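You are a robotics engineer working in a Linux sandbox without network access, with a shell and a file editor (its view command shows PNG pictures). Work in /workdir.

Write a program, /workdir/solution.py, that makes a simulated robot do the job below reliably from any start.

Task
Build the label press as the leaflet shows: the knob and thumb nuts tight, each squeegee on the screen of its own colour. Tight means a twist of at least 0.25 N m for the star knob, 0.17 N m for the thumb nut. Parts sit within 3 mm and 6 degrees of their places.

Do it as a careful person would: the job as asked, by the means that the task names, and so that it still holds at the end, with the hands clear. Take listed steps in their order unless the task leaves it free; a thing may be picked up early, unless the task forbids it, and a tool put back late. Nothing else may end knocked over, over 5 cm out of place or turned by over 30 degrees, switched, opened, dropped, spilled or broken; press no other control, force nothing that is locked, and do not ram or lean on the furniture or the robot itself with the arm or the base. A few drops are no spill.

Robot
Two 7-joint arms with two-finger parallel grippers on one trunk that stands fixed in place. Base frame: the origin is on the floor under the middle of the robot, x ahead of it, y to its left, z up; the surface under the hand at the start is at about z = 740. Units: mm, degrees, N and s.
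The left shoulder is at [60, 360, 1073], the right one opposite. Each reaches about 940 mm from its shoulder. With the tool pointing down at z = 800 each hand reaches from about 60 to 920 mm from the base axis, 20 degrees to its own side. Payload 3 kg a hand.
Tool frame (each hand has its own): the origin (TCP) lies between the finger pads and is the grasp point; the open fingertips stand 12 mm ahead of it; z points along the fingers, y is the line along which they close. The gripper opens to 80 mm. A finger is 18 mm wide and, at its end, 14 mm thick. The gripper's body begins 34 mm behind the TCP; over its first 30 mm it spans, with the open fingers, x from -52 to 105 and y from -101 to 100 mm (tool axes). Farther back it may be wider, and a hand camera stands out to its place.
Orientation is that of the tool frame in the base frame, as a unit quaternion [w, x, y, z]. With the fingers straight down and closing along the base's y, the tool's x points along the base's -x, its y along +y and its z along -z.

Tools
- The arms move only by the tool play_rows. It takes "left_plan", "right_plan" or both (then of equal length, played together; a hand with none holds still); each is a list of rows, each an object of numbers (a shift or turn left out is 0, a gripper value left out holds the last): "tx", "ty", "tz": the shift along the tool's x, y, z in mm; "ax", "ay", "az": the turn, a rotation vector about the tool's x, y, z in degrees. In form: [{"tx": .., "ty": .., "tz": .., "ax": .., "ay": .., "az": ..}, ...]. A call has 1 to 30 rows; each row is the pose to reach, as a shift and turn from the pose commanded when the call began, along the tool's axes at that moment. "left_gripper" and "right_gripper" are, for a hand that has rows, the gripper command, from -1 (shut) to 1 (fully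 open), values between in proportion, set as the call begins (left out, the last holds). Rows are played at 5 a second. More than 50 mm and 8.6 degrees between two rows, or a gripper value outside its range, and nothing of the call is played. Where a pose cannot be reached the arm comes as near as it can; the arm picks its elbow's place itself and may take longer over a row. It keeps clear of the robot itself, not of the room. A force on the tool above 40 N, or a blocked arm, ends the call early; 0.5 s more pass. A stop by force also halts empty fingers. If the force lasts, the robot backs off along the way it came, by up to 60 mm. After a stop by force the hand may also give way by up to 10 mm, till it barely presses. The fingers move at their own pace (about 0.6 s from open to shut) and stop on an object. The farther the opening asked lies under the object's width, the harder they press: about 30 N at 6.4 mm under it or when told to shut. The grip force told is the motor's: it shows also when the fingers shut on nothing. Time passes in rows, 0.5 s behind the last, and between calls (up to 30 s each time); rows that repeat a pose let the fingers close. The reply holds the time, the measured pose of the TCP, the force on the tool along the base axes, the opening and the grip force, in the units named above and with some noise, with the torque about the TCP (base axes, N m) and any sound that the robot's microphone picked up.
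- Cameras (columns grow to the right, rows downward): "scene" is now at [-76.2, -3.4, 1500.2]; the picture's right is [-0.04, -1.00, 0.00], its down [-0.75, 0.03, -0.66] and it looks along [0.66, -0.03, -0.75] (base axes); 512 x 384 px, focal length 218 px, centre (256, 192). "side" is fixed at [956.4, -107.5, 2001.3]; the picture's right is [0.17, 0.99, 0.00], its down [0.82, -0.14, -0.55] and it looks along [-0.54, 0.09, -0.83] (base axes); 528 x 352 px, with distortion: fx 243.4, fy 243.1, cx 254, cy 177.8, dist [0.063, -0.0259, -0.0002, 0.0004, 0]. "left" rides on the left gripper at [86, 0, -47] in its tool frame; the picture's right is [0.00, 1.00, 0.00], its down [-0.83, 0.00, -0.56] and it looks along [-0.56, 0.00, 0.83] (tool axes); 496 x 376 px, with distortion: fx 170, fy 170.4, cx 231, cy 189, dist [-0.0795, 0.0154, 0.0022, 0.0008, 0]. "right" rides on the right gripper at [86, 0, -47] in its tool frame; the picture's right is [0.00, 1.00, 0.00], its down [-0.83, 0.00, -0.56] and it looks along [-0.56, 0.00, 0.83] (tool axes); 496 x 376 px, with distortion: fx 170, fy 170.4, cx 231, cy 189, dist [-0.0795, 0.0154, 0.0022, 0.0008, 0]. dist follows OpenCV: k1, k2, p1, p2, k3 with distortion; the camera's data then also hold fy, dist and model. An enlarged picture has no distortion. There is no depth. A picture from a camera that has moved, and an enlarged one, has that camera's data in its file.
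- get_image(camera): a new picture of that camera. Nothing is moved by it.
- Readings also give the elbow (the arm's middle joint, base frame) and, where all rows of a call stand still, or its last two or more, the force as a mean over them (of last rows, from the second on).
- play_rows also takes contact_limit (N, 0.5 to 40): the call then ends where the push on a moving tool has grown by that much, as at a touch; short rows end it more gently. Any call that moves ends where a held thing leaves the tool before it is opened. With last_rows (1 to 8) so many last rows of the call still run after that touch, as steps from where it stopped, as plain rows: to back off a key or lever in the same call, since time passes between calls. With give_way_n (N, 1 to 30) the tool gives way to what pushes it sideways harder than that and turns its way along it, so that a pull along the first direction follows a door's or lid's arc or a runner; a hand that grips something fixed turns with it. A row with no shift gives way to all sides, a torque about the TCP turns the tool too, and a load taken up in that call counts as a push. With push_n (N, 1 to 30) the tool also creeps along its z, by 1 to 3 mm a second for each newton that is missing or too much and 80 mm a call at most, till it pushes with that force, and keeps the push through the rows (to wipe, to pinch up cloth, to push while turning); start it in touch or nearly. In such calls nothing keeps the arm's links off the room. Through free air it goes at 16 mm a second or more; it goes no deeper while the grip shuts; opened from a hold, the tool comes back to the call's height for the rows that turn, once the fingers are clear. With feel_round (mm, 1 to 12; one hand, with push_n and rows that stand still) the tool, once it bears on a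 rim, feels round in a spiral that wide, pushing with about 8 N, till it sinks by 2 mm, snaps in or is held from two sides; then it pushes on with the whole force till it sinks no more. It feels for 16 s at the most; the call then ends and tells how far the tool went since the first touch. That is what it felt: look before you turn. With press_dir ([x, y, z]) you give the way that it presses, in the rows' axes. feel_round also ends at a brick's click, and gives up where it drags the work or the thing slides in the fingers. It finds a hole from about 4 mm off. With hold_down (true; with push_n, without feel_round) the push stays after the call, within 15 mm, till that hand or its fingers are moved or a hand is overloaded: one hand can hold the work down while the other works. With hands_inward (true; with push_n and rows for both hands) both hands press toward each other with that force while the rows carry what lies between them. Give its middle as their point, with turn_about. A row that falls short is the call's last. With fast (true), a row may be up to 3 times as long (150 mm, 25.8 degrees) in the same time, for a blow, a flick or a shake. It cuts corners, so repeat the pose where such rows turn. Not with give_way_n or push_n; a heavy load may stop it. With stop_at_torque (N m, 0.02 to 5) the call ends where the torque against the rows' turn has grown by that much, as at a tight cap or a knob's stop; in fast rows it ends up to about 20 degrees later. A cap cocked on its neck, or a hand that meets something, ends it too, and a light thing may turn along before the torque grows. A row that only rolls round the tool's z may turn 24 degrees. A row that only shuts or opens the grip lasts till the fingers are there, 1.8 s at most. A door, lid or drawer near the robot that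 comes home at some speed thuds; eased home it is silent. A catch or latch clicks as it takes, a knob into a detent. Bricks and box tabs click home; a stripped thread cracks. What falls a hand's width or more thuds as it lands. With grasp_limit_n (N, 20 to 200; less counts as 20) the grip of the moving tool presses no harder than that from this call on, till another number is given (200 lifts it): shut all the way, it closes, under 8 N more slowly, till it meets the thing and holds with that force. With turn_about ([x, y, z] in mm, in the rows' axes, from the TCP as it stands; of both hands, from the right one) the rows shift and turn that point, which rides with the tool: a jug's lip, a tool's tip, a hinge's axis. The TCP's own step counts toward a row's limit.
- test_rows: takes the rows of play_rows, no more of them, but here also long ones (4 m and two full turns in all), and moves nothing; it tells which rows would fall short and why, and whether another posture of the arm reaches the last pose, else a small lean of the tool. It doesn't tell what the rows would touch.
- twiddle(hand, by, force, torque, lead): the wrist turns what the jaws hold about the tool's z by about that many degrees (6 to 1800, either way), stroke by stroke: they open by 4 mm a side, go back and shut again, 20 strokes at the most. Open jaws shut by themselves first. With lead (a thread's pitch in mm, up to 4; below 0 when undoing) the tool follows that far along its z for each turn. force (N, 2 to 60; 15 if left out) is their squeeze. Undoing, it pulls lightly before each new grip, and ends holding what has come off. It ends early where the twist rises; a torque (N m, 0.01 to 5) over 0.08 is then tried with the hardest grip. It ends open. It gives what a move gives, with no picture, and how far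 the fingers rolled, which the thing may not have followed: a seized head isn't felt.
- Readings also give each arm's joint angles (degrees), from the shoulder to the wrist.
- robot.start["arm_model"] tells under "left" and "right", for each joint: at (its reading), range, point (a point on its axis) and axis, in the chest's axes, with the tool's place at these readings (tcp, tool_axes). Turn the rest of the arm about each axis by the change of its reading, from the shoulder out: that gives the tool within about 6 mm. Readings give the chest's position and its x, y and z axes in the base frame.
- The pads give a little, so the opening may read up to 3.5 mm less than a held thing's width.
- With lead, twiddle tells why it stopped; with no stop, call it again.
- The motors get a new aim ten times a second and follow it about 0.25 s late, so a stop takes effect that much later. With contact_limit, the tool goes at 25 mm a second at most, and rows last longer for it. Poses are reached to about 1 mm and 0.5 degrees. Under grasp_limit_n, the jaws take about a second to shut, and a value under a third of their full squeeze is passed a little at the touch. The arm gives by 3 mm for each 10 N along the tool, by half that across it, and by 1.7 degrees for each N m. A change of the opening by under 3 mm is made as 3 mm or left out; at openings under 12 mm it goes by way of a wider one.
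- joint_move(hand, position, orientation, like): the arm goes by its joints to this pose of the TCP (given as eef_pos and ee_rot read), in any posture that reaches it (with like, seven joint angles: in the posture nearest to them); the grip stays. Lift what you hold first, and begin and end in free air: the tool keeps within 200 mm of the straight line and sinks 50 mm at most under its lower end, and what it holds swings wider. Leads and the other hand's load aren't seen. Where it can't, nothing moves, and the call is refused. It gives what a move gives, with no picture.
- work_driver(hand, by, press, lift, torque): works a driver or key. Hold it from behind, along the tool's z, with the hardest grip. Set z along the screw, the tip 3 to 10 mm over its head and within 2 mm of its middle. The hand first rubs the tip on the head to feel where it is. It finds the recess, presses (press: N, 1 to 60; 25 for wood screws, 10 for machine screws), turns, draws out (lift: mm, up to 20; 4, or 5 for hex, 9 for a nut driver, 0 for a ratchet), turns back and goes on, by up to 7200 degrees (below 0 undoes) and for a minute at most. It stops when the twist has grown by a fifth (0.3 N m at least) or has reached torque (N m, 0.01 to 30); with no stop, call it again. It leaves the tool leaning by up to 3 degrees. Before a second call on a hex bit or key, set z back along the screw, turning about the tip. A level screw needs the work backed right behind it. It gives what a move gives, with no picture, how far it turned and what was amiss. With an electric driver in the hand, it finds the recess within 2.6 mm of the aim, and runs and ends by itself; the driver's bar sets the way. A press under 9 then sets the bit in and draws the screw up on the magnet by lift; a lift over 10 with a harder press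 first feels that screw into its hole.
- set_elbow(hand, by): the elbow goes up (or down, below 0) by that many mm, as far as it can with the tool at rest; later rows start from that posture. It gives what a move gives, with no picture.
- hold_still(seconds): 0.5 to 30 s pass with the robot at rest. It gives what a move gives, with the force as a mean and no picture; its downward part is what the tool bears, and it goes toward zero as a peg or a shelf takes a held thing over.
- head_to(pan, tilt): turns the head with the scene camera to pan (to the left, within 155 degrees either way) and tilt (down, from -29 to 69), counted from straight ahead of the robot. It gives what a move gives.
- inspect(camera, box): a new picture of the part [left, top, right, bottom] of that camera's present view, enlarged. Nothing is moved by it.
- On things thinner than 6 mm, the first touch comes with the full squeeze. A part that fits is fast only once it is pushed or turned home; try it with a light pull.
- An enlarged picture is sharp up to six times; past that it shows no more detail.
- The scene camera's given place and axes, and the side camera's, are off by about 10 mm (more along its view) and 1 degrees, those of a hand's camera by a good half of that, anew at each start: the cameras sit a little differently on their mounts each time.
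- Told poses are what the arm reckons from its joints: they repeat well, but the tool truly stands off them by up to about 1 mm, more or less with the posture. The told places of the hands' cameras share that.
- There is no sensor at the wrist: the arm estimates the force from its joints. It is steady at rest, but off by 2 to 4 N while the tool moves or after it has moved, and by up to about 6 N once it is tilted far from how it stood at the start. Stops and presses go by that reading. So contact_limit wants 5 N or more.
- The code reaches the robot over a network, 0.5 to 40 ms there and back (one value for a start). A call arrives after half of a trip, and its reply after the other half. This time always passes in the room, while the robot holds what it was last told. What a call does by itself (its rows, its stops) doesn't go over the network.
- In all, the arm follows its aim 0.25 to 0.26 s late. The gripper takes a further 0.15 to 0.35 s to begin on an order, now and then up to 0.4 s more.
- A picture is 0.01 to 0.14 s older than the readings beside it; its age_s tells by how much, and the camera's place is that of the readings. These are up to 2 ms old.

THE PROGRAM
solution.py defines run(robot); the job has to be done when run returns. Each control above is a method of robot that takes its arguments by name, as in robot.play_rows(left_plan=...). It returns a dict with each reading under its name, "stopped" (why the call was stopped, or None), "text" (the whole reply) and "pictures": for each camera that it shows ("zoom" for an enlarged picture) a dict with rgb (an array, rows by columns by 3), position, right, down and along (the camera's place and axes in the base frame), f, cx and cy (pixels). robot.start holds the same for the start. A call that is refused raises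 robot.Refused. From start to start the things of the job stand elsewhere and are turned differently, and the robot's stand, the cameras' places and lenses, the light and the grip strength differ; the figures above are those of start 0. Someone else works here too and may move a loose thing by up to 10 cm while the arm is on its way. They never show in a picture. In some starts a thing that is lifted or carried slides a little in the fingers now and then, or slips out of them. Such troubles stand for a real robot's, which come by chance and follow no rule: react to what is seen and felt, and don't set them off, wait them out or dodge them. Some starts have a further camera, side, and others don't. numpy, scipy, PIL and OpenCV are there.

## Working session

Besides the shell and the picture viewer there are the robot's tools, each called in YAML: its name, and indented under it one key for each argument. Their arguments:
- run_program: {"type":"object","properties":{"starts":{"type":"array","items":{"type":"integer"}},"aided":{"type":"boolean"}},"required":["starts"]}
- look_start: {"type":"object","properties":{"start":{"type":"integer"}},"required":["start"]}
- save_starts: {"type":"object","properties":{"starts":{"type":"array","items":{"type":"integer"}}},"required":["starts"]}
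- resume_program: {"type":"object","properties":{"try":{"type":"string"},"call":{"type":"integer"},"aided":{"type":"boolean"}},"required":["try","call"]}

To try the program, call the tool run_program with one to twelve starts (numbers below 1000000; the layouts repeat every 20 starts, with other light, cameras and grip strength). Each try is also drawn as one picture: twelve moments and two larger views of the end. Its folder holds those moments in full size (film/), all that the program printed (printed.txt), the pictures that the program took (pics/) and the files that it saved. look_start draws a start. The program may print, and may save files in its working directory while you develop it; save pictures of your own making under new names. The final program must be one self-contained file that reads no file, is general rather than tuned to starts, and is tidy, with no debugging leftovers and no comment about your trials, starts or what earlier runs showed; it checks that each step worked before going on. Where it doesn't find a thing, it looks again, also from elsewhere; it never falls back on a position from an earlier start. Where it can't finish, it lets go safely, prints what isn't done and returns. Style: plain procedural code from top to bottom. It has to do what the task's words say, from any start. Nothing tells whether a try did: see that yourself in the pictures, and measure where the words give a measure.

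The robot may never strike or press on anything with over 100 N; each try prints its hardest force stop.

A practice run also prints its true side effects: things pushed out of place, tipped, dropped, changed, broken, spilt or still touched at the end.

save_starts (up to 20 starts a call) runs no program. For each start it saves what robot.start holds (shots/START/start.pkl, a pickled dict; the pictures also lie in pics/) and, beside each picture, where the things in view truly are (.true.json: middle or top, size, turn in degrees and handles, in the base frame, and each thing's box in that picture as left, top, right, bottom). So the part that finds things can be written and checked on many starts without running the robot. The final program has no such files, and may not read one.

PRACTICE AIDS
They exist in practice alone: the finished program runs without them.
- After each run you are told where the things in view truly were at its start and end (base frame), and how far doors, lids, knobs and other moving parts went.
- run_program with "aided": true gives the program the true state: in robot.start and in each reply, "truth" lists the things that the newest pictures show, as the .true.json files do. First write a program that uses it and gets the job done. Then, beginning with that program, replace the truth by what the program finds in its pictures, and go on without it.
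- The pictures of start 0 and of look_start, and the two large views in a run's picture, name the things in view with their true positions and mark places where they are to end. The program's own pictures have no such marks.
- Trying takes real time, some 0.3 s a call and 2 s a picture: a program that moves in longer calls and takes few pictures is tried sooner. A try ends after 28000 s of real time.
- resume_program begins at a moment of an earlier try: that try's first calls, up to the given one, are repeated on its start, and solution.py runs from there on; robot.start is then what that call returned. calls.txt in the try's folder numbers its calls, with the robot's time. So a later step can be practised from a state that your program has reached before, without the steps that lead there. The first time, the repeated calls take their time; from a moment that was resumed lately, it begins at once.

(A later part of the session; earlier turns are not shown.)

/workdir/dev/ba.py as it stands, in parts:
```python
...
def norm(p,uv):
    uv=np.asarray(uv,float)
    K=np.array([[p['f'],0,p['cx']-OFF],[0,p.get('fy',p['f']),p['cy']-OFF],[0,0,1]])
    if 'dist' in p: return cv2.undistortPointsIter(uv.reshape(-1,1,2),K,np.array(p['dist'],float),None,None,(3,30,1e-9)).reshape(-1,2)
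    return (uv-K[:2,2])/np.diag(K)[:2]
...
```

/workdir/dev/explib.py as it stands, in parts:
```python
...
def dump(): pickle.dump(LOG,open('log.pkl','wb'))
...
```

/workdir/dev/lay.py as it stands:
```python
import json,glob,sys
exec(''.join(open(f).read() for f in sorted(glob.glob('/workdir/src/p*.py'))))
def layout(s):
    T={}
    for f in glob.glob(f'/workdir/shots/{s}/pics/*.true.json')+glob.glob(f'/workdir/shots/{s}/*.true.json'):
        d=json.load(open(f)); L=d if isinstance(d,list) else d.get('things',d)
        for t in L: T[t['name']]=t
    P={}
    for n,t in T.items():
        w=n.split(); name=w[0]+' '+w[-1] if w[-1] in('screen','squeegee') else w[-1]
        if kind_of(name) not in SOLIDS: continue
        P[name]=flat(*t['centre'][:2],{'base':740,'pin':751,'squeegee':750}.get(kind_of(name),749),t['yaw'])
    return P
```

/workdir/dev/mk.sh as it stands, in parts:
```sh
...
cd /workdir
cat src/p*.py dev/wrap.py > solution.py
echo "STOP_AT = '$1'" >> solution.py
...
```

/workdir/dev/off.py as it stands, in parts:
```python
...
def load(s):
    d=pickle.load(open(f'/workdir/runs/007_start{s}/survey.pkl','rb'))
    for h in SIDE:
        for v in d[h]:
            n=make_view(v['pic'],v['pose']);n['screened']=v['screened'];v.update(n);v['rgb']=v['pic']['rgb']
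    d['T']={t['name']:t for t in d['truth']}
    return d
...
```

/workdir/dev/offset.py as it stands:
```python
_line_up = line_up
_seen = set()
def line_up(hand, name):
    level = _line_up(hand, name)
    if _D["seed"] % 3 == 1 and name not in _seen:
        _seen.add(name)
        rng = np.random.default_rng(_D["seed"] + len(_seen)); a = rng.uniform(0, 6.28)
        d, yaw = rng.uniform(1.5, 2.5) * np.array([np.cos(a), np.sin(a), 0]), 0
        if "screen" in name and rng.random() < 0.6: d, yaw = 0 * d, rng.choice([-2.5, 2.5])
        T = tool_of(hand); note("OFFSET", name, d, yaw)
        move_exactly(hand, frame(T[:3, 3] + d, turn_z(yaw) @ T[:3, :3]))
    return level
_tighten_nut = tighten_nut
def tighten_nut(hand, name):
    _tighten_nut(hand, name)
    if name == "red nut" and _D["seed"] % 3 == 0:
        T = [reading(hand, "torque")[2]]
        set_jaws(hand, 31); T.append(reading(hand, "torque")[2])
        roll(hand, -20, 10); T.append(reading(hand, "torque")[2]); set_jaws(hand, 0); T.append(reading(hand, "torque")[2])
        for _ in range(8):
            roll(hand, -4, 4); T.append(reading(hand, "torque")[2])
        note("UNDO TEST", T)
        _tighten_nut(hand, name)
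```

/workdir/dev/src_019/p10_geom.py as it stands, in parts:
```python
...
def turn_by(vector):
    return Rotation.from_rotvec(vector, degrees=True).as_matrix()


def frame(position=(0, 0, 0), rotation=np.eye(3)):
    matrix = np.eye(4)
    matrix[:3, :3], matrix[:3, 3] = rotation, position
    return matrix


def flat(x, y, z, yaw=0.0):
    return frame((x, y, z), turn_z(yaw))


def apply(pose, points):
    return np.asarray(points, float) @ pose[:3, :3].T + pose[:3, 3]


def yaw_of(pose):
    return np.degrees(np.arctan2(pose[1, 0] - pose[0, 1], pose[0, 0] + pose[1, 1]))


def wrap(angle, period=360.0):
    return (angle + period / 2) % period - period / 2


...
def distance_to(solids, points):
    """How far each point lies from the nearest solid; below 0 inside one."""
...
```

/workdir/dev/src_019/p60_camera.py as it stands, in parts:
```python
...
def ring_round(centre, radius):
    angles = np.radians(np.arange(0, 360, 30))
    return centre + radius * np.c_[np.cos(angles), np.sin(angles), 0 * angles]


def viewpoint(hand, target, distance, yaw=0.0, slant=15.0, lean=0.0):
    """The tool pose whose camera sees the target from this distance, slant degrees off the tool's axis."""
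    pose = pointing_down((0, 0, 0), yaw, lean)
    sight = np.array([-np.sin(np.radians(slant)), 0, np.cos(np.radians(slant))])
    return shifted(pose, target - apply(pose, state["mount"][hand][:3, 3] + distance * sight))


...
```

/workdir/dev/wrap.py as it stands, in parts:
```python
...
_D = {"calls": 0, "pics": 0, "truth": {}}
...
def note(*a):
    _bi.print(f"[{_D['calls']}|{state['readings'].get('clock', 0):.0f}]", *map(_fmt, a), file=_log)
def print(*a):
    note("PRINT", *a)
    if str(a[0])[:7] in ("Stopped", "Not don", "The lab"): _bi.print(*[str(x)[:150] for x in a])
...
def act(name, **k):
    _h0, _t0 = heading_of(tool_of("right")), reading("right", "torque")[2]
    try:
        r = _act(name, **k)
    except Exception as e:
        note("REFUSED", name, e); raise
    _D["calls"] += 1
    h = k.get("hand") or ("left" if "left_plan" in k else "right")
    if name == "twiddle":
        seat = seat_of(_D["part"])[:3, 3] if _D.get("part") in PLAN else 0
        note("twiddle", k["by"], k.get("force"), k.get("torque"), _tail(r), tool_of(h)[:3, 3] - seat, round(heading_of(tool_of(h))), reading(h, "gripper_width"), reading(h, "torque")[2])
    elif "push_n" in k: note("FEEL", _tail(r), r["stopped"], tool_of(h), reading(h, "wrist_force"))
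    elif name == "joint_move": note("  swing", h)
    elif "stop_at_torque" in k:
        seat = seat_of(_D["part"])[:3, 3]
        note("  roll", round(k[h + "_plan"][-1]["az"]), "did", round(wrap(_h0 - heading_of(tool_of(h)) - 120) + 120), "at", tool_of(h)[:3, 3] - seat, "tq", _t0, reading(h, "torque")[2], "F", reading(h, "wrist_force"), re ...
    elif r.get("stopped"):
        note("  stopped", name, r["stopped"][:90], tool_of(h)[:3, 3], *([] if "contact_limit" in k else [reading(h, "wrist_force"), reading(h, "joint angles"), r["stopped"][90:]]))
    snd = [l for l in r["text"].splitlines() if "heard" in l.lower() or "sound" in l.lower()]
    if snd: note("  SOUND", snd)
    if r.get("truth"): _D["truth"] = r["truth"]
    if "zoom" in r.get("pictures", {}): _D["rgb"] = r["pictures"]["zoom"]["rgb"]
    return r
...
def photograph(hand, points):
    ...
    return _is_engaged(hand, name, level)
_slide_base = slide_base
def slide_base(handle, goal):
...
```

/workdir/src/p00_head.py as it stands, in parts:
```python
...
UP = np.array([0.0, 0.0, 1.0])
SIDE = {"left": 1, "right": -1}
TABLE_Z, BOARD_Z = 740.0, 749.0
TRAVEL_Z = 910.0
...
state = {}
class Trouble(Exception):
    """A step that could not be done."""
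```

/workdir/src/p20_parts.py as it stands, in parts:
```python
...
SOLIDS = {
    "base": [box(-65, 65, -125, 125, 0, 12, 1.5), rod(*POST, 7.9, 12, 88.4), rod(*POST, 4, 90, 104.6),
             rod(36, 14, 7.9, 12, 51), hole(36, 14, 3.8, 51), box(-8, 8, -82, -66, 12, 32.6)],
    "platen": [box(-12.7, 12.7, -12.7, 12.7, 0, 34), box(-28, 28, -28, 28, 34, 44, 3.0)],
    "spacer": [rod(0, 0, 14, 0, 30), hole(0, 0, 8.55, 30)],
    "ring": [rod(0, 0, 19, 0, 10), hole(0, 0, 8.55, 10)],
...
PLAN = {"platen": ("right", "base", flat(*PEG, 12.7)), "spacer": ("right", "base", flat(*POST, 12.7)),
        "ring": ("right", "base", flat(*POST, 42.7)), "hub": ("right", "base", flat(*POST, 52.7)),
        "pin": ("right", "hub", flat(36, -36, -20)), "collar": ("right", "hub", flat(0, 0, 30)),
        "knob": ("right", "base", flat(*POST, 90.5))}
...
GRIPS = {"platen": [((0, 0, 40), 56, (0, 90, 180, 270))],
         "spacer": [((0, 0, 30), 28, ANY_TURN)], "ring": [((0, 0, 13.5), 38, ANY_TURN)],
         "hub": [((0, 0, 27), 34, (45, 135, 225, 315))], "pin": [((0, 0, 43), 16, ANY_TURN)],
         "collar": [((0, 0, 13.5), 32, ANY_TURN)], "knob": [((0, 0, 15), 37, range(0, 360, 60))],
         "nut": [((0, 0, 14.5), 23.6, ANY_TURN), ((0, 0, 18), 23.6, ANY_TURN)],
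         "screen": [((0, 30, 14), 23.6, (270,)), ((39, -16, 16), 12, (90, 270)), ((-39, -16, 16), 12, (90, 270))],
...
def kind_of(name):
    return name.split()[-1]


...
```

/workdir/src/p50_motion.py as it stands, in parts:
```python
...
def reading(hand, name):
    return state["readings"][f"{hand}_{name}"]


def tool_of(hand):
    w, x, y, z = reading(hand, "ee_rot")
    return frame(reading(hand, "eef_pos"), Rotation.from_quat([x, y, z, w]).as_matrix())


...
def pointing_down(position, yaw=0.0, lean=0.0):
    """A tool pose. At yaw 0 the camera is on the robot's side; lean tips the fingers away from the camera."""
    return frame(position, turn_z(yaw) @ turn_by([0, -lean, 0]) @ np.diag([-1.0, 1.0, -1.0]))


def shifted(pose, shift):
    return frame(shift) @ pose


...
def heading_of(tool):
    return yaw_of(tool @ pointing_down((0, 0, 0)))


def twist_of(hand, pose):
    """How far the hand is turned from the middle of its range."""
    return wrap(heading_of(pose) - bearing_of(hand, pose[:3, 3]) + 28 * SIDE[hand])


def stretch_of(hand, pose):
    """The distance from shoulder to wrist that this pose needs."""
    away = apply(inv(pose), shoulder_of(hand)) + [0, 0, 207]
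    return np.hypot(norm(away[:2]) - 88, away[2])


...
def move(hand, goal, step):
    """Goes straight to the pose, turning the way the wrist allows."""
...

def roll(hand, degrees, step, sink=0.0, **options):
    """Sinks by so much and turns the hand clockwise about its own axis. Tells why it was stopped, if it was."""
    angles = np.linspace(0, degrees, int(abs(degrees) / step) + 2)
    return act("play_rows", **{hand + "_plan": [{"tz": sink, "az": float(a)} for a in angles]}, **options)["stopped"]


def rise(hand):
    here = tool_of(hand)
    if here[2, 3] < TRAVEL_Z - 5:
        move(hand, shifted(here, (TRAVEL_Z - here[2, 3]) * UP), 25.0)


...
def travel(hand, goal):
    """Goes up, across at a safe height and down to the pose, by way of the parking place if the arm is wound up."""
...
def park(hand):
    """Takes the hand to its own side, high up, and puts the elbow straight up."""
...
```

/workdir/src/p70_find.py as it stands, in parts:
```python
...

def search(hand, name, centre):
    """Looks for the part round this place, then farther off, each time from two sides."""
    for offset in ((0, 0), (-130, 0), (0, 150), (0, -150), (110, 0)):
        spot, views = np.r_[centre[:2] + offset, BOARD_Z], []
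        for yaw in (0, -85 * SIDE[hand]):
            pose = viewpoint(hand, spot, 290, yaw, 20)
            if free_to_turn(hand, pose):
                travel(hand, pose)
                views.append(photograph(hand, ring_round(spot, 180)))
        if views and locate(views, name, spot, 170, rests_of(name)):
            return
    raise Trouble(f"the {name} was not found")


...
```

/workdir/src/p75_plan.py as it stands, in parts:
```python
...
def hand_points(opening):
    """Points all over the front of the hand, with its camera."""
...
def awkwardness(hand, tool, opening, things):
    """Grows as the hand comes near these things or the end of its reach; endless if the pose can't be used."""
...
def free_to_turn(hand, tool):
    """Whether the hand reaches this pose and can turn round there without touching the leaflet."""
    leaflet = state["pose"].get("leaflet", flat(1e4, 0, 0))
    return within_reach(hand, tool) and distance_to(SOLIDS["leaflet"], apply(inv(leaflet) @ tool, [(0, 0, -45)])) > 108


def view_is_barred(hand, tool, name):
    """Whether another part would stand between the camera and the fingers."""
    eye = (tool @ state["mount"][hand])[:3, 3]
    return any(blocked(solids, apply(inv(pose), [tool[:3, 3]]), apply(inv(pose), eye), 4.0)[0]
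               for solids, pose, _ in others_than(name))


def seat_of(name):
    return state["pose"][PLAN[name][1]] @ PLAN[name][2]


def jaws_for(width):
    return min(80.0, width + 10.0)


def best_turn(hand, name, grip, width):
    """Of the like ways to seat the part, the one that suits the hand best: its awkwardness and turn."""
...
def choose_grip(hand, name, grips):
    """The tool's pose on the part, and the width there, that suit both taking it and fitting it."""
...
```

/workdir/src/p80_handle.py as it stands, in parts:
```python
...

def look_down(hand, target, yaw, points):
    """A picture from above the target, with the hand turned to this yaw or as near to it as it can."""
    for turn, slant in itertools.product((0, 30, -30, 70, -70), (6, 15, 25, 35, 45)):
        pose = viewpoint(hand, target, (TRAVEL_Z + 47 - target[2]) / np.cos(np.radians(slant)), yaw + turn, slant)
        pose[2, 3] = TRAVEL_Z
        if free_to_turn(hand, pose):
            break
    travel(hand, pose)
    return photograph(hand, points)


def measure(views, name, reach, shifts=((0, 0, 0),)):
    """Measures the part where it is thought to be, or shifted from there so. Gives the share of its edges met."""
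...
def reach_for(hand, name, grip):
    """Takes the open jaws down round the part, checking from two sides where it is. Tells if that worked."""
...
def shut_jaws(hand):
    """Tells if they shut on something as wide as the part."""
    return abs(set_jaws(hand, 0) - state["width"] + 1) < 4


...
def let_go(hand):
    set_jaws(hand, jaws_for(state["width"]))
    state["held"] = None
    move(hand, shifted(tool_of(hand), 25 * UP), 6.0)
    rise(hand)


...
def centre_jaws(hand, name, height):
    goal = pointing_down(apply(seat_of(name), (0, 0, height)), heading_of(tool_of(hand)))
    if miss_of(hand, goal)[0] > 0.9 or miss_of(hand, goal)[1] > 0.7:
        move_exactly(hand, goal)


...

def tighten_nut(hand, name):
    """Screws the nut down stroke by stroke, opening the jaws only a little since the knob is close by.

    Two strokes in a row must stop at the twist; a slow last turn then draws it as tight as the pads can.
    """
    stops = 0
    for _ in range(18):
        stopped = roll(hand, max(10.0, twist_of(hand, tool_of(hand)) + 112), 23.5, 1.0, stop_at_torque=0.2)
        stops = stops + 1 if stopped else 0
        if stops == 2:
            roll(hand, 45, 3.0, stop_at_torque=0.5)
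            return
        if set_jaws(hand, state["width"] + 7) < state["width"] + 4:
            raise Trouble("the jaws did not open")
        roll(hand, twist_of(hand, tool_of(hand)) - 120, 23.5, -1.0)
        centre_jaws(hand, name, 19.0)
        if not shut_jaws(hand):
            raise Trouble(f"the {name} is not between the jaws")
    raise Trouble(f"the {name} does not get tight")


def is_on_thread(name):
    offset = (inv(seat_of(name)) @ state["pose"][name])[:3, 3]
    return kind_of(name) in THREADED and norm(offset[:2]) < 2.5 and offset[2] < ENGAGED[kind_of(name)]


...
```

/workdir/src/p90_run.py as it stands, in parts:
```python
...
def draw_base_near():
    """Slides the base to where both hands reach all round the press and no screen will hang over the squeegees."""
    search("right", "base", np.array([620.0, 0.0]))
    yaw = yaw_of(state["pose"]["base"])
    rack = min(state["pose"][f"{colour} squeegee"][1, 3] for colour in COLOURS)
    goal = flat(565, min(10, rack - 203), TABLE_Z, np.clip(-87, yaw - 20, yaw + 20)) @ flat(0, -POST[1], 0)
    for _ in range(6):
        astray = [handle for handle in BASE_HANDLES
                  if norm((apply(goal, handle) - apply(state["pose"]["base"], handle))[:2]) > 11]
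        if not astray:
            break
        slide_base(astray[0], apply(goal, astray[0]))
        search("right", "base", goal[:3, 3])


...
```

run_program:
  starts: [20,24,28,34]
  aided: true

```text
start 20: the program ran to its end; ended at 1805 s after 1085 calls; force stops 0; side effects: none; picture: runs/021_start20/film.png
truly, at the start (base frame, mm): press base middle [660.0, -7.0, 793.0], turned -72.0 degrees; label platen middle [737.0, -407.0, 771.0], turned -85.0 degrees; spacer tube middle [648.0, -425.0, 764.0], turned -85.0 degrees; brass ring middle [544.0, -213.0, 754.0], turned -85.0 degrees; white collar middle [550.0, -283.0, 753.0], turned -85.0 degrees; cross hub middle [678.0, -267.0, 764.0], turned -85.0 degrees; lock pin middle [568.0, -432.0, 774.0], turned -85.0 degrees; black label screen middle [693.0, 423.0, 762.0], turned -84.0 degrees; black label squeegee middle [674.0, 206.0, 769.0], turned 6.0 degrees; red label screen middle [706.0, 306.0, 762.0], turned -84.0 degrees; red label squeegee middle [753.0, 215.0, 769.0], turned 6.0 degrees; yellow label screen middle [528.0, 405.0, 762.0], turned -84.0 degrees; yellow label squeegee middle [515.0, 188.0, 769.0], turned 6.0 degrees; blue label screen middle [541.0, 288.0, 762.0], turned -84.0 degrees; blue label squeegee middle [594.0, 197.0, 769.0], turned 6.0 degrees; star knob middle [552.0, -358.0, 759.0], turned -85.0 degrees
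truly, at the end (base frame, mm): press base middle [516.0, -9.0, 793.0], turned -85.0 degrees; label platen middle [443.0, -15.0, 775.0], turned -85.0 degrees; spacer tube middle [565.0, -5.0, 768.0], turned -51.0 degrees; brass ring middle [566.0, -5.0, 788.0], turned -84.0 degrees; white collar middle [566.0, -4.0, 827.0], turned -82.0 degrees; cross hub middle [565.0, -5.0, 808.0], turned -85.0 degrees; lock pin middle [533.0, -44.0, 796.0], turned 136.0 degrees; black label screen middle [470.0, -13.0, 814.0], turned -85.0 degrees; black label squeegee middle [404.0, -19.0, 835.0], turned -85.0 degrees; red label screen middle [574.0, -100.0, 814.0], turned 5.0 degrees; red label squeegee middle [578.0, -166.0, 835.0], turned 4.0 degrees; yellow label screen middle [660.0, 4.0, 814.0], turned 96.0 degrees; yellow label squeegee middle [726.0, 10.0, 835.0], turned 95.0 degrees; blue label screen middle [559.0, 91.0, 814.0], turned -177.0 degrees; blue label squeegee middle [555.0, 157.0, 835.0], turned 3.0 degrees; star knob middle [566.0, -5.0, 841.0], turned -74.0 degrees
The label press is built.

start 24: the program ran to its end; ended at 2075 s after 1304 calls; force stops 0; side effects: none; picture: runs/021_start24/film.png
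truly, at the start (base frame, mm): press base middle [633.0, -28.0, 793.0], turned -110.0 degrees; label platen middle [717.0, -451.0, 771.0], turned -94.0 degrees; spacer tube middle [626.0, -455.0, 764.0], turned -94.0 degrees; brass ring middle [556.0, -230.0, 754.0], turned -94.0 degrees; white collar middle [551.0, -300.0, 753.0], turned -94.0 degrees; cross hub middle [679.0, -303.0, 764.0], turned -94.0 degrees; lock pin middle [547.0, -450.0, 774.0], turned -94.0 degrees; black label screen middle [696.0, 450.0, 762.0], turned -88.0 degrees; black label squeegee middle [662.0, 234.0, 769.0], turned 2.0 degrees; red label screen middle [701.0, 332.0, 762.0], turned -88.0 degrees; red label squeegee middle [742.0, 237.0, 769.0], turned 2.0 degrees; yellow label screen middle [530.0, 443.0, 762.0], turned -88.0 degrees; yellow label squeegee middle [502.0, 228.0, 769.0], turned 2.0 degrees; blue label screen middle [535.0, 325.0, 762.0], turned -88.0 degrees; blue label squeegee middle [582.0, 231.0, 769.0], turned 2.0 degrees; star knob middle [542.0, -374.0, 759.0], turned -94.0 degrees
truly, at the end (base frame, mm): press base middle [517.0, 6.0, 793.0], turned -96.0 degrees; label platen middle [443.0, 14.0, 775.0], turned -6.0 degrees; spacer tube middle [567.0, 1.0, 768.0], turned -68.0 degrees; brass ring middle [567.0, 1.0, 788.0], turned -104.0 degrees; white collar middle [567.0, 2.0, 827.0], turned -58.0 degrees; cross hub middle [567.0, 1.0, 808.0], turned -95.0 degrees; lock pin middle [527.0, -31.0, 796.0], turned -69.0 degrees; black label screen middle [471.0, 12.0, 814.0], turned -97.0 degrees; black label squeegee middle [404.0, 21.0, 831.0], turned -97.0 degrees; red label screen middle [556.0, -93.0, 814.0], turned -8.0 degrees; red label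 squeegee middle [547.0, -159.0, 835.0], turned -7.0 degrees; yellow label screen middle [663.0, -6.0, 814.0], turned 85.0 degrees; yellow label squeegee middle [730.0, -12.0, 834.0], turned -95.0 degrees; blue label screen middle [577.0, 96.0, 814.0], turned 173.0 degrees; blue label squeegee middle [586.0, 161.0, 835.0], turned -8.0 degrees; star knob middle [567.0, 1.0, 841.0], turned -25.0 degrees
The label press is built.

start 28: the program ran to its end; ended at 1115 s after 609 calls; force stops 0; side effects: none; picture: runs/021_start28/film.png
truly, at the start (base frame, mm): press base middle [657.0, -36.0, 793.0], turned -115.0 degrees; label platen middle [740.0, -426.0, 771.0], turned -89.0 degrees; spacer tube middle [650.0, -438.0, 764.0], turned -89.0 degrees; brass ring middle [560.0, -220.0, 754.0], turned -89.0 degrees; white collar middle [562.0, -290.0, 753.0], turned -89.0 degrees; cross hub middle [690.0, -282.0, 764.0], turned -89.0 degrees; lock pin middle [571.0, -440.0, 774.0], turned -89.0 degrees; black label screen middle [686.0, 419.0, 762.0], turned -85.0 degrees; black label squeegee middle [662.0, 202.0, 769.0], turned 5.0 degrees; red label screen middle [697.0, 302.0, 762.0], turned -85.0 degrees; red label squeegee middle [742.0, 209.0, 769.0], turned 5.0 degrees; yellow label screen middle [521.0, 404.0, 762.0], turned -85.0 degrees; yellow label squeegee middle [503.0, 188.0, 769.0], turned 5.0 degrees; blue label screen middle [531.0, 287.0, 762.0], turned -85.0 degrees; blue label squeegee middle [583.0, 195.0, 769.0], turned 5.0 degrees; star knob middle [559.0, -365.0, 759.0], turned -89.0 degrees
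truly, at the end (base frame, mm): press base middle [516.0, -15.0, 793.0], turned -98.0 degrees; label platen middle [442.0, -5.0, 775.0], turned -8.0 degrees; spacer tube middle [566.0, -21.0, 768.0], turned -61.0 degrees; brass ring middle [566.0, -22.0, 788.0], turned -104.0 degrees; white collar middle [566.0, -21.0, 827.0], turned -61.0 degrees; cross hub middle [566.0, -21.0, 808.0], turned -97.0 degrees; lock pin middle [526.0, -53.0, 796.0], turned -66.0 degrees; black label screen middle [471.0, -11.0, 814.0], turned -95.0 degrees; black label squeegee middle [662.0, 202.0, 769.0], turned 5.0 degrees; red label screen middle [556.0, -116.0, 814.0], turned -6.0 degrees; red label squeegee middle [742.0, 209.0, 769.0], turned 5.0 degrees; yellow label screen middle [662.0, -32.0, 814.0], turned 83.0 degrees; yellow label squeegee middle [503.0, 188.0, 769.0], turned 5.0 degrees; blue label screen middle [578.0, 73.0, 814.0], turned 173.0 degrees; blue label squeegee middle [583.0, 195.0, 769.0], turned 5.0 degrees; star knob middle [566.0, -22.0, 841.0], turned -27.0 degrees
Stopped: the red nut could not be fitted
Not done: red nut, yellow nut, black nut, blue nut, red squeegee, yellow squeegee, black squeegee, blue squeegee

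start 34: the program ran to its end; ended at 1759 s after 1046 calls; force stops 0; side effects: none; picture: runs/021_start34/film.png
truly, at the start (base frame, mm): press base middle [612.0, 17.0, 793.0], turned -58.0 degrees; label platen middle [730.0, -406.0, 771.0], turned -88.0 degrees; spacer tube middle [641.0, -419.0, 764.0], turned -88.0 degrees; brass ring middle [550.0, -201.0, 754.0], turned -88.0 degrees; white collar middle [552.0, -271.0, 753.0], turned -88.0 degrees; cross hub middle [680.0, -262.0, 764.0], turned -88.0 degrees; lock pin middle [561.0, -421.0, 774.0], turned -88.0 degrees; black label screen middle [700.0, 420.0, 762.0], turned -89.0 degrees; black label squeegee middle [660.0, 206.0, 769.0], turned 1.0 degrees; red label screen middle [702.0, 302.0, 762.0], turned -89.0 degrees; red label squeegee middle [740.0, 207.0, 769.0], turned 1.0 degrees; yellow label screen middle [534.0, 418.0, 762.0], turned -89.0 degrees; yellow label squeegee middle [500.0, 203.0, 769.0], turned 1.0 degrees; blue label screen middle [536.0, 300.0, 762.0], turned -89.0 degrees; blue label squeegee middle [580.0, 204.0, 769.0], turned 1.0 degrees; star knob middle [549.0, -346.0, 759.0], turned -88.0 degrees
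truly, at the end (base frame, mm): press base middle [519.0, -6.0, 793.0], turned -75.0 degrees; label platen middle [448.0, -25.0, 775.0], turned -74.0 degrees; spacer tube middle [567.0, 8.0, 768.0], turned -40.0 degrees; brass ring middle [567.0, 8.0, 788.0], turned -73.0 degrees; white collar middle [568.0, 8.0, 827.0], turned -74.0 degrees; cross hub middle [568.0, 8.0, 808.0], turned -75.0 degrees; lock pin middle [542.0, -36.0, 796.0], turned -43.0 degrees; black label screen middle [475.0, -17.0, 814.0], turned -75.0 degrees; black label squeegee middle [411.0, -33.0, 835.0], turned -76.0 degrees; red label screen middle [592.0, -85.0, 814.0], turned 15.0 degrees; red label squeegee middle [610.0, -150.0, 831.0], turned 15.0 degrees; yellow label screen middle [660.0, 33.0, 814.0], turned 105.0 degrees; yellow label squeegee middle [724.0, 50.0, 835.0], turned 105.0 degrees; blue label screen middle [543.0, 100.0, 814.0], turned -165.0 degrees; blue label squeegee middle [526.0, 165.0, 835.0], turned 15.0 degrees; star knob middle [567.0, 8.0, 841.0], turned -63.0 degrees
The label press is built.
```

```bash
cd /workdir; sed -n '/== state black squeegee/,/== state blue squeegee/p' runs/021_start24/log.txt | cut -c1-190 | tail -12; echo; sed -n '/== state red squeegee/,/== state yellow squeegee/p' runs/021_start34/log.txt | cut -c1-190 | tail -12; echo; sed -n '/== state red nut/,$p' runs/021_start28/log.txt | cut -c1-190 | head -24
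```

```text
[1250|2006]    fit screen [182, 183] sup 0.76 d <-0.17 -0.22 0.29 | 0.01 -0.01 0.22> at [471.3   11.98 801.49] -97.80 tilt 0
[1253|2011]   stopped play_rows stopped in row 16 (left hand): the force on the tool changed by as much as was asked; the  [405.1  21.7 856.4]
[1254|2012] engaged? black squeegee 6.80 [-1.   0.1  1.4]
[1255|2012]    true 184 black label squeegee [406.  22. 841.] -97.00 tilt 1 in tool [ 0.31  0.67 15.41] held
[1255|2012]    fit squeegee [184] sup 0.80 d <-0.42 0.03 1.73 | 0.24 0.52 0.37> at [405.95  21.32 821.59] -97.40 tilt 1
[1255|2012] height black squeegee sup 0.80 <-0.42 0.03 5.23 | 0.24 0.52 0.37>
[1256|2018] FEEL ['stopped in row 2 (left hand): it sank and bears again, or is held from two sides; the commanded pose is now the measured one'] stopped in row 2 (left hand): it sank and be
[1257|2019] engaged? black squeegee -4.00 [-0.2  0.2  2.2]
[1262|2024]    true 185 black label squeegee [404.  21. 831.] -97.00 tilt 3 in tool [ 0.5  -0.36 79.3 ] 
[1262|2024]    fit squeegee [185] sup 0.80 d <-0.14 -0.58 -2.20 | 2.98 -1.01 0.24> at [405.33  21.14 814.16] -97.50 tilt 3
[1262|2024] height black squeegee sup 0.80 <-0.14 -0.58 -2.20 | 2.98 -1.01 0.24>
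[1262|2024] == state blue squeegee

[907|1595]    fit squeegee [125] sup 0.88 d <-0.03 0.07 -0.03 | 0.00 -0.00 0.05> at [740.81 207.59 749.77] 0.90 tilt 0
[914|1603]    true 126 red label squeegee [740. 207. 769.] 1.00 tilt 0 in tool [ 1.2  -0.25 13.7 ] 
[914|1603]    fit squeegee [126] sup 0.99 d <0.06 -0.28 -0.08 | -0.02 0.02 0.21> at [740.75 207.32 749.85] 0.70 tilt 0
[919|1610]    true 127 red label squeegee [ 670. -135.  896.] 15.00 tilt 0 in tool [ 0.83 -0.53 13.9 ] held
[919|1610]    fit screen [127] sup 0.75 d <0.05 0.33 -0.75 | -0.00 -0.00 -0.01> at [592.46 -84.44 800.84] 15.10 tilt 0
[923|1613]    true 128 red label squeegee [ 610. -148.  860.] 15.00 tilt 0 in tool [ 0.66  0.04 14.4 ] held
[923|1613]    fit screen [127, 128] sup 0.76 d <0.06 0.15 -0.65 | -0.01 0.02 0.11> at [592.48 -84.28 800.19] 15.20 tilt 0
[927|1621] engaged? red squeegee -1.92 [2.3 0.1 0.1]
[932|1626]    true 129 red label squeegee [ 610. -150.  831.] 15.00 tilt 3 in tool [ 0.75 -1.19 78.8 ] 
[932|1626]    fit squeegee [129] sup 0.92 d <-0.16 -0.50 -2.54 | 2.66 0.39 -0.03> at [ 609.71 -148.51  812.64] 15.10 tilt 3
[932|1626] height red squeegee sup 0.92 <-0.16 -0.50 -2.54 | 2.66 0.39 -0.03>
[932|1626] == state yellow squeegee

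[562|1038] == state red nut
[562|1038] PRINT red nut: there is no room to grip the red nut
[571|1050]    fit nut [101, 102] sup 0.66 d <0.77 -0.40 -0.08 | 0.00 -0.00 0.00> at [ 490.84 -367.02  752.92] 0.00 tilt 0
[571|1050]    fit nut [101, 102] sup 0.88 d <-0.64 0.74 -0.03 | -0.00 -0.00 0.00> at [ 487.93 -227.87  748.97] 0.00 tilt 0
[571|1050] locate red nut True <487.93 -227.87 748.97 | -0.00 -0.00 0.00>
[571|1050] PRINT red nut: there is no room to grip the red nut
[580|1065]    fit nut [103, 104] sup 0.70 d <0.34 -0.79 -0.07 | 0.00 0.00 0.00> at [ 491.26 -366.67  752.93] 0.00 tilt 0
[580|1065]    fit nut [103, 104] sup 0.84 d <0.39 0.24 -0.03 | -0.00 -0.00 0.00> at [ 488.32 -227.64  748.97] 0.00 tilt 0
[580|1065] locate red nut True <488.32 -227.64 748.97 | -0.00 -0.00 0.00>
[580|1065] PRINT red nut: there is no room to grip the red nut
[589|1080]    fit nut [105, 106] sup 0.65 d <0.73 0.45 -0.08 | 0.00 -0.00 0.00> at [ 489.05 -297.69  752.92] 0.00 tilt 0
[589|1080]    fit nut [105, 106] sup 0.84 d <-0.51 0.99 -0.02 | -0.00 -0.00 0.00> at [ 487.81 -228.15  748.98] 0.00 tilt 0
[589|1080] locate red nut True <487.81 -228.15 748.98 | -0.00 -0.00 0.00>
[589|1080] PRINT red nut: there is no room to grip the red nut
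[598|1095]    fit nut [107, 108] sup 0.59 d <1.28 0.82 0.05 | -0.00 -0.00 0.00> at [ 490.59 -227.33  740.05] 0.00 tilt 0
[598|1095]    fit nut [107, 108] sup 0.86 d <0.05 0.39 -0.04 | -0.00 -0.00 0.00> at [ 487.86 -227.76  748.96] 0.00 tilt 0
[598|1095] locate red nut True <487.86 -227.76 748.96 | -0.00 -0.00 0.00>
[598|1095] PRINT red nut: there is no room to grip the red nut
[607|1110]    fit nut [109, 110] sup 0.57 d <1.46 0.21 0.03 | -0.00 -0.00 0.00> at [ 490.82 -227.56  740.03] 0.00 tilt 0
[607|1110]    fit nut [109, 110] sup 0.84 d <0.37 -0.08 -0.04 | 0.00 -0.00 0.00> at [ 488.23 -227.84  748.96] 0.00 tilt 0
[607|1110] locate red nut True <488.23 -227.84 748.96 | 0.00 -0.00 0.00>
[607|1110] PRINT Stopped: the red nut could not be fitted
[609|1115] PRINT Not done: red nut, yellow nut, black nut, blue nut, red squeegee, yellow squeegee, black squeegee, blue squeegee
[609|1115] end; cpu 127.44 pics 110
```

```bash
cd /workdir; sed -n '/== state red nut/,/== state yellow nut/p' runs/021_start20/log.txt | grep -v "true\|   fit" | cut -c1-220; grep -h "UNDO\|SLIDE\|PRINT\|SOUND" runs/021_*/log.txt | cut -c1-160 | uniq | head -40
```

```text
[493|912] == state red nut
[524|949]   stopped play_rows stopped in row 13 (right hand): the force on the tool changed by as much as was asked; the [569.9 -67.7 830.7]
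[525|950] engaged? red nut 5.92 [-0.5  0.6  0.8]
[526|953]   roll 149 did 150 at [ 0.44  0.   19.92] tq 0.18 0.13 F [-1.7  0.4  2.9] 35.70 
[536|967]   roll 233 did 149 at [ 1.14  0.   19.02] tq -0.07 0.01 F [1.5 2.4 0.7] 36.10 in row 9 (right hand): the torque grew by the amount asked; the commanded pose is now the measured one
[542|978]   roll 232 did 233 at [ 0.34 -0.1  18.42] tq 0.02 0.09 F [1.5 0.2 2.8] 36.00 
[546|987]   roll 232 did 232 at [ 1.14 -0.7  17.62] tq 0.10 0.02 F [ 1.7 -3.2  2.1] 35.40 
[550|994]   roll 232 did 22 at [ 0.14 -0.1  18.32] tq -0.16 -0.10 F [ 1.4 -0.8 -0.1] 36.20 in row 4 (right hand): the torque grew by the amount asked; the commanded pose is now the measured one
[554|1004]   roll 232 did 232 at [ 0.84 -0.5  18.32] tq -0.04 -0.01 F [ 4.7 -0.7 -0.2] 35.60 
[558|1012]   roll 232 did 232 at [ 0.84 -0.7  18.72] tq 0.12 -0.03 F [5.6 2.8 1.8] 36.10 
[562|1021]   roll 232 did 232 at [ 0.94 -0.8  19.02] tq 0.14 0.09 F [3.7 0.8 0.3] 36.20 
[566|1030]   roll 232 did 232 at [ 0.54 -0.2  19.12] tq 0.06 0.13 F [0.4 0.5 3.4] 35.50 
[570|1040]   roll 232 did 232 at [ 0.94 -0.8  19.02] tq -0.04 -0.02 F [ 3.9 -1.2  3.2] 35.80 
[574|1047]   roll 232 did 13 at [ 0.34 -0.5  18.92] tq -0.08 0.17 F [ 0.9 -1.7  0.9] 35.70 in row 3 (right hand): the torque grew by the amount asked; the commanded pose is now the measured one
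[578|1056]   roll 232 did 204 at [ 1.14 -0.7  19.82] tq -0.06 -0.04 F [1.7 0.1 1.9] 35.90 in row 11 (right hand): the torque grew by the amount asked; the commanded pose is now the measured on
[579|1061]   roll 45 did 45 at [ 0.64 -0.9  19.92] tq -0.04 0.24 F [1.  1.2 0.5] 36.00 
[584|1066] height red nut sup 0.84 <-0.25 0.30 0.87 | -0.14 1.01 -0.00>
[584|1066] == state yellow nut
[46|106] SLIDE -74.00 [-147.74    8.77]
[70|152] SLIDE -74.00 [ -0.34 -11.49]
[668|1182] PRINT yellow nut: the right hand was stopped in row 3 (right hand): the held thing left the tool; the commanded pose is now the measured one
[1085|1805] PRINT The label press is built.
[45|103] SLIDE -74.00 [-121.65   13.28]
[69|149] SLIDE 50.00 [ 3.19 28.52]
[861|1465] PRINT black nut: the right hand was stopped in row 4 (right hand): the held thing left the tool; the commanded pose is now the measured one
[1304|2075] PRINT The label press is built.
[45|105] SLIDE -74.00 [-149.04    1.43]
[69|152] SLIDE -74.00 [ 0.7  11.45]
[92|191] SLIDE 50.00 [ 1.94 17.21]
[562|1038] PRINT red nut: there is no room to grip the red nut
[571|1050] PRINT red nut: there is no room to grip the red nut
[580|1065] PRINT red nut: there is no room to grip the red nut
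[589|1080] PRINT red nut: there is no room to grip the red nut
[598|1095] PRINT red nut: there is no room to grip the red nut
[607|1110] PRINT Stopped: the red nut could not be fitted
[609|1115] PRINT Not done: red nut, yellow nut, black nut, blue nut, red squeegee, yellow squeegee, black squeegee, blue squeegee
[45|103] SLIDE -74.00 [-106.04   -3.55]
[69|147] SLIDE -74.00 [  1.21 -11.69]
[92|186] SLIDE 50.00 [  4.73 -20.52]
[567|1028] UNDO TEST [ 0.03  0.04  0.09  0.13  0.14  0.1   0.18  0.25  0.15  0.04 -0.06  0.19]
[1046|1759] PRINT The label press is built.
```

```bash
cd /workdir/dev; python3 - <<'E'
exec(open('lay.py').read())
import pickle
np.set_printoptions(suppress=True,precision=1)
state.update(pickle.load(open('../runs/021_start28/state_562.pkl','rb')))
P=state['pose']
for n,p in P.items(): print(n,p[:3,3],round(yaw_of(p),1),end='; ')
print()
n='red nut'
for point,width,yaws in GRIPS['nut']:
    print(point,'fit',best_turn('right',n,pointing_down(point,0),width)[0],[round(awkwardness('right',P[n]@pointing_down(point,y),jaws_for(width),P),2) for y in yaws])
for y in range(0,360,30):
    t=seat_of(n)@pointing_down((0,0,14.5),y); pts=apply(t,hand_points(33.6))
    print(y,{m:round(distance_to(SOLIDS[kind_of(m)],apply(inv(p),pts)).min(),1) for m,p in P.items() if distance_to(SOLIDS[kind_of(m)],apply(inv(p),pts)).min()<3})
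E
```

```text
red nut [ 488.6 -227.1  748.7] 0.0; yellow nut [ 492.9 -437.1  748.7] -0.0; black nut [ 489.9 -297.1  748.6] 0.0; blue nut [ 491.3 -367.   748.6] 0.0; red squeegee [742.3 209.2 750.1] 4.5; yellow squeegee [502.5 188.2 750.1] 5.5; black squeegee [662.4 202.2 750. ] 4.4; blue squeegee [582.6 195.1 750.1] 4.8; leaflet [858.6 -85.5 740. ] -5.0; base [516.5 -14.7 741.2] -97.3; platen [443.1  -5.2 753.9] -97.3; spacer [566.1 -21.  753.9] -97.3; ring [566.1 -21.  783.9] -97.3; hub [566.1 -21.  793.9] -97.3; pin [525.8 -52.2 773.9] -97.3; collar [566.1 -21.  823.9] -97.3; knob [566.1 -21.  831.7] -97.3; red screen [ 553.8 -116.3  801.9] -7.3; yellow screen [661.3 -33.3 802. ] 82.7; black screen [470.8  -8.8 801.9] -97.3; blue screen [578.3  74.2 802. ] 172.7; 
(0, 0, 14.5) fit 0.6298986446934989 [inf, inf, inf, inf, inf, inf, inf, inf, inf, inf, inf, inf]
(0, 0, 18) fit 0.5536384365203941 [inf, inf, inf, inf, inf, inf, inf, inf, inf, inf, inf, inf]
0 {'hub': np.float64(0.8), 'knob': np.float64(2.6), 'red screen': np.float64(-1.5)}
30 {'hub': np.float64(2.8), 'red screen': np.float64(-1.5)}
60 {'red screen': np.float64(-1.5)}
90 {}
120 {'red screen': np.float64(-1.5)}
150 {'hub': np.float64(2.8), 'red screen': np.float64(-1.5)}
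180 {'hub': np.float64(0.8), 'knob': np.float64(2.6), 'red screen': np.float64(-1.5)}
210 {'hub': np.float64(2.8), 'red screen': np.float64(-1.5)}
240 {'red screen': np.float64(-1.5)}
270 {}
300 {'red screen': np.float64(-1.5)}
330 {'hub': np.float64(2.8), 'red screen': np.float64(-1.5)}
```

```bash
cd /workdir; grep -h "PRINT.*\(left the tool\|slipped\)" runs/01[89]_*/log.txt runs/021_*/log.txt | sed 's/.*PRINT //' | cut -c1-60 | tr '\n' ';' | sed 's/the \(left\|right\) hand was stopped in//g'; echo; cd dev; python3 - <<'E'
exec(open('lay.py').read())
import pickle
N={}
for d in sorted(glob.glob('../runs/01[89]_*')):
    s=int(d.split('start')[1])%20
    f=sorted(glob.glob(d+'/state_*.pkl'),key=lambda f:int(f.split('_')[-1][:-4]))
    if not f: continue
    P=pickle.load(open(f[0],'rb'))['pose']; N[s]={n:p for n,p in P.items() if 'nut' in n or n in('leaflet','spacer')}
pickle.dump(N,open('nuts.pkl','wb'))
for s in sorted(N):
    q=sorted((-round(p[1,3]),round(p[0,3])) for n,p in N[s].items() if 'nut' in n); print(s,q[0],q[-1],end=' | ')
E
```

```text
knob:  row 4 (right hand): the ;knob:  row 6 (right hand): the ;red nut:  row 5 (right hand): t;base:  row 20 (right hand): the;knob:  row 4 (right hand): the ;yellow nut:  row 3 (right hand);black nut:  row 4 (right hand):;
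0 (225, 472) (434, 491) | 1 (199, 472) (409, 471) | 2 (176, 487) (385, 468) | 3 (210, 490) (420, 484) | 4 (231, 483) (441, 470) | 5 (237, 491) (446, 482) | 6 (234, 469) (445, 473) | 7 (213, 482) (422, 490) | 8 (228, 488) (438, 494) | 9 (216, 488) (425, 474) | 10 (213, 491) (422, 469) | 11 (221, 465) (428, 492) | 12 (244, 462) (455, 462) | 13 (236, 488) (446, 494) | 14 (207, 479) (417, 484) | 15 (232, 471) (441, 486) | 16 (225, 493) (434, 482) | 17 (259, 470) (468, 493) | 18 (186, 481) (396, 475) | 19 (254, 474) (462, 493) | 
```

```bash
cd /workdir; grep -h "PRINT" runs/018_*/log.txt | grep -i "slip\|left the\|lost" | sed 's/.*PRINT //' | cut -c1-40 | tr '\n' ';'; echo; cd dev; cat > feas.py <<'E'
exec(open('lay.py').read())
import collections,pickle
from multiprocessing import Pool
X,GAP,YAW,TOL=map(float,sys.argv[1:5])
N=pickle.load(open('nuts.pkl','rb')); M=frame((86,0,-47))
def one(s):
    out=[]
    for k,(dx,dy,dw) in enumerate([(-1,-1,-1),(1,-1,-1),(0,1,1),(0,1,-1)]):
        P=layout(s); P.update(N[s]); state.update(pose=P,fitted=['base'],mount={'left':M,'right':M})
        y=min(10,min(p[1,3] for n,p in P.items() if 'squeegee' in n)-GAP)
        yaw=yaw_of(P['base']); g=np.clip(YAW,yaw-26,yaw+26)
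        P['base']=flat(X+0.75*TOL*dx,y+0.75*TOL*dy,740,g+0.65*TOL*dw)@flat(0,-50,0)
        for n,(hand,_,_) in PLAN.items():
            if kind_of(n) in('nut','squeegee') or n=='platen':
              try:
                grip,w=choose_grip(hand,n,GRIPS[kind_of(n)])
                c=awkwardness(hand,P[n]@grip,jaws_for(w),P)+3*view_is_barred(hand,P[n]@grip,n); c2,t=best_turn(hand,n,grip,w)
                st=stretch_of(hand,seat_of(n)@t@grip)
                if c>1.4 or c2>1 or st>695: out.append(f'{s}/{k} {n} take {c:.2f} fit {c2:.2f} st {st:.0f} w{w}')
              except Trouble as e: out.append(f'{s}/{k} FAIL {n}')
            P[n]=seat_of(n)
    return out
R=sum(Pool(2).map(one,range(20)),[])
print(len(R),sum('FAIL' in r for r in R)); print('; '.join([r for r in R if 'FAIL' in r][:14]+[r for r in R if 'FAIL' not in r][:12]))
E
python3 feas.py 575 203 -78 6; python3 feas.py 582 203 -76 6
```

```text
1 0
8/1 yellow squeegee take 0.41 fit 0.74 st 696 w14
2 0
8/1 yellow squeegee take 0.31 fit 0.85 st 702 w14; 11/1 yellow squeegee take 0.29 fit 0.80 st 700 w14
```

```bash
cd /workdir; grep -H "left the tool\|left t" runs/018_*/log.txt | cut -c1-10,15-100 | head -3; for d in runs/018_*; do awk '/== state/{p=$0} /held thing/{print FILENAME, p}' $d/log.txt; done | cut -c10-70; grep -h "roll 45" -B3 runs/021_start*/log.txt | grep -o "roll 45.*F" | cut -c1-70 | awk '{print $(NF-2),$(NF-1)}' | tr '\n' ';'; for d in runs/021_start2[04] runs/021_start34; do awk '/== state/{if(t)printf "%s %d %d; ",n,t,u; t=0;n=$4} /  roll/{t+=$5;u=$(NF)} END{print ""}' $d/log.txt; done
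```

```text
runs/018_s1/log.txt:[60|128]   stopped play_rows stopped in row 18 (right hand): the held thing 
runs/018_s1/log.txt:[60|128] drag stopped in row 18 (right hand): the held thing left the tool; 
runs/018_s1/log.txt:[622|1054]   stopped play_rows stopped in row 4 (right hand): the held thing
start1/log.txt 
start1/log.txt 
start1/log.txt [604|1035] == state blue nut
start12/log.txt [390|715] == state black screen
start14/log.txt 
start14/log.txt 
start14/log.txt 
start14/log.txt 
start14/log.txt [528|915] == state yellow nut
start14/log.txt [528|915] == state yellow nut
start14/log.txt [528|915] == state yellow nut
start15/log.txt 
start15/log.txt 
start18/log.txt [367|696] == state yellow screen
start4/log.txt [106|200] == state spacer
-0.04 0.24;0.04 -0.08;0.02 0.04;-0.09 0.12;0.11 0.50;0.02 -0.01;0.09 0.04;0.14 0.15;0.09 0.05;0.07 0.11;0.28 0.22;0.12 0.03;-0.01 0.13;-0.02 0.09;0.27 0.36;0.19 0.19;0.07 0.20;red 2208 36; yellow 2198 0; black 2183 0; blue 2216 36; 
red 2243 23; yellow 1916 23; black 1394 23; blue 2244 24; 
red 1549 33; yellow 2230 34; black 2227 34; blue 2202 0; 
```

```bash
cd /workdir; python3 - <<'E'
def sub(f,a,b):
    s=open(f).read(); assert s.count(a)==1,(f,a,s.count(a)); open(f,'w').write(s.replace(a,b))
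f='src/p80_handle.py'
s=open(f).read(); a=s.index('def tighten_nut'); b=s.index('def is_on_thread')
s=s[:a]+'''def tighten_nut(hand, name):
    """Screws the nut down stroke by stroke, till the pads have slipped on it in two strokes running.

    The jaws open only a little, since the knob is close by. The twist shows as the torque's fall when they open.
    """
    twists = [0.0]
    for _ in range(18):
        roll(hand, twist_of(hand, tool_of(hand)) + 120, 1.0)
        torque = reading(hand, "torque")[2]
        if set_jaws(hand, state["width"] + 7) < state["width"] + 4:
            raise Trouble("the jaws did not open")
        twists.append(torque - reading(hand, "torque")[2])
        if min(twists[-2:]) > 0.1:
            return
        roll(hand, twist_of(hand, tool_of(hand)) - 120, -1.0)
        centre_jaws(hand, name, 19.0)
        if not shut_jaws(hand):
            raise Trouble(f"the {name} is not between the jaws")
    raise Trouble(f"the {name} does not get tight")


'''+s[b:]
open(f,'w').write(s)
sub(f,'''def look_down(hand, target, yaw, points):
    """A picture from above the target, with the hand turned to this yaw or as near to it as it can."""
    for turn, slant in itertools.product((0, 30, -30, 70, -70), (6, 15, 25, 35, 45)):
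        pose = viewpoint(hand, target, (TRAVEL_Z + 47 - target[2]) / np.cos(np.radians(slant)), yaw + turn, slant)
        pose[2, 3] = TRAVEL_Z
        if free_to_turn(hand, pose):
            break
    travel(hand, pose)
    return photograph(hand, points)


''','')
sub('src/p70_find.py','def search(hand','''def look_down(hand, target, yaw, points, slants=(6, 15, 25, 35, 45)):
    """A picture from above the target, with the hand turned to this yaw or as near to it as it can."""
    for turn, slant in itertools.product((0, 30, -30, 70, -70), slants):
        pose = viewpoint(hand, target, (TRAVEL_Z + 47 - target[2]) / np.cos(np.radians(slant)), yaw + turn, slant)
        pose[2, 3] = TRAVEL_Z
        if free_to_turn(hand, pose):
            break
    travel(hand, pose)
    return photograph(hand, points)


def search(hand''')
f='src/p50_motion.py'
s=open(f).read(); a=s.index('def roll'); b=s.index('def rise')
s=s[:a]+'''def roll(hand, degrees, sink):
    """Sinks by so much and turns the hand clockwise about its own axis."""
    rows = [{"tz": sink, "az": float(angle)} for angle in np.linspace(0, degrees, int(abs(degrees) / 23.5) + 2)]
    stopped = act("play_rows", **{hand + "_plan": rows})["stopped"]
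    if stopped:
        raise Trouble(f"the {hand} hand was {stopped}")


'''+s[b:]
open(f,'w').write(s)
f='src/p90_run.py'
sub(f,'flat(565, min(10, rack - 203), TABLE_Z, np.clip(-87, yaw - 20, yaw + 20))','flat(575, min(10, rack - 203), TABLE_Z, np.clip(-78, yaw - 25, yaw + 25))')
sub(f,'for _ in range(6):','for _ in range(8):')
sub(f,'[:2]) > 11]','[:2]) > 6]')
f='dev/wrap.py'
s=open(f).read(); a=s.index('    elif "stop_at_torque" in k:'); b=s.index('    elif r.get("stopped"):')
s=s[:a]+s[b:]
s=s.replace('''    _h0, _t0 = heading_of(tool_of("right")), reading("right", "torque")[2]\n''','')
s=s.replace('_slide_base = slide_base','''_roll, _set_jaws = roll, set_jaws
def roll(hand, degrees, sink):
    _roll(hand, degrees, sink)
    if sink > 0: _D["roll"] = (round(degrees), tool_of(hand)[:3, 3] - seat_of(_D["part"])[:3, 3], reading(hand, "torque")[2], reading(hand, "wrist_force"), reading(hand, "finger_force"))
def set_jaws(hand, opening):
    w = _set_jaws(hand, opening)
    if "roll" in _D:
        d, p, t, f, g = _D.pop("roll"); note("  roll", d, "twist", t - reading(hand, "torque")[2], "grip", g, "at", p, "F", f - np.array(reading(hand, "wrist_force")))
    return w
_slide_base = slide_base''')
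open(f,'w').write(s)
s=open('dev/offset.py').read(); open('dev/offset.py','w').write(s[:s.index('_tighten_nut =')])
E
cat > dev/drops.py <<'E'
def draw_base_near(): search("right", "base", np.array([620.0, 0.0]))
def build():
    rng = np.random.default_rng(_D["seed"]); out = []
    for name in ["platen", "pin", "knob", "spacer", "red nut", "black nut", "red squeegee", "blue squeegee", "yellow squeegee", "black squeegee"]:
        hand, kind = PLAN[name][0], kind_of(name); _D["part"] = name
        if hand == "left" and tool_of("right")[2, 3] < 1000: park("right")
        try:
            point, width, yaws = GRIPS[kind][0]
            P = state["pose"][name]
            grip = min((pointing_down(point, y) for y in yaws), key=lambda g: awkwardness(hand, P @ g, jaws_for(width), state["pose"]))
            state["width"] = width; set_jaws(hand, jaws_for(width))
            if not (reach_for(hand, name, grip) and shut_jaws(hand)): let_go(hand); continue
            home = state["pose"].pop(name); T = tool_of(hand)
            up = shifted(T, (rng.uniform(32, 45) + 12 * (kind not in ("pin", "squeegee"))) * UP); move(hand, up, 10)
            lean = 0 if kind in ("pin", "squeegee") else rng.uniform(35, 55)
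            move(hand, shifted(up, np.r_[rng.uniform(-2.5, 2.5, 2), 0]) @ frame((0, 0, 0), turn_by([0, -lean, 0])), 10)
            set_jaws(hand, 80); rise(hand); act("hold_still", seconds=2)
            spot, far = np.r_[home[:2, 3], BOARD_Z], []
            for yaw in (0, -85 * SIDE[hand]):
                pose = viewpoint(hand, spot, 290, yaw, 20)
                if free_to_turn(hand, pose):
                    travel(hand, pose); far.append(photograph(hand, ring_round(spot, 180)))
            c = [t for v in far for t in v["truth"] if all(w in t["name"] for w in (["nut"] if "nut" in name else name.split()))]
            c = min(c, key=lambda t: norm(np.array(t["centre"]) - spot) - 3 * t["tilt"]) if c else None
            at = np.array(c["centre"]) if c else spot
            near = [look_down(hand, at, yaw, ring_round(at, 45), (25, 35, 15, 45)) for yaw in (-95 * SIDE[hand], 0, 70 * SIDE[hand])]
            note("DROP", name, round(lean), c and (np.array(c["centre"]) - spot, c["tilt"], c["yaw"]), [v["id"] for v in far + near])
            out.append(dict(name=name, home=home, truth=c, far=[v["id"] for v in far], near=[v["id"] for v in near]))
            _pk.dump(out, open("drops.pkl", "wb"))
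        except Trouble as t:
            note("trouble", name, t); let_go(hand)
E
dev/mk.sh "" "" dev/drops.py
```

```text
built
```

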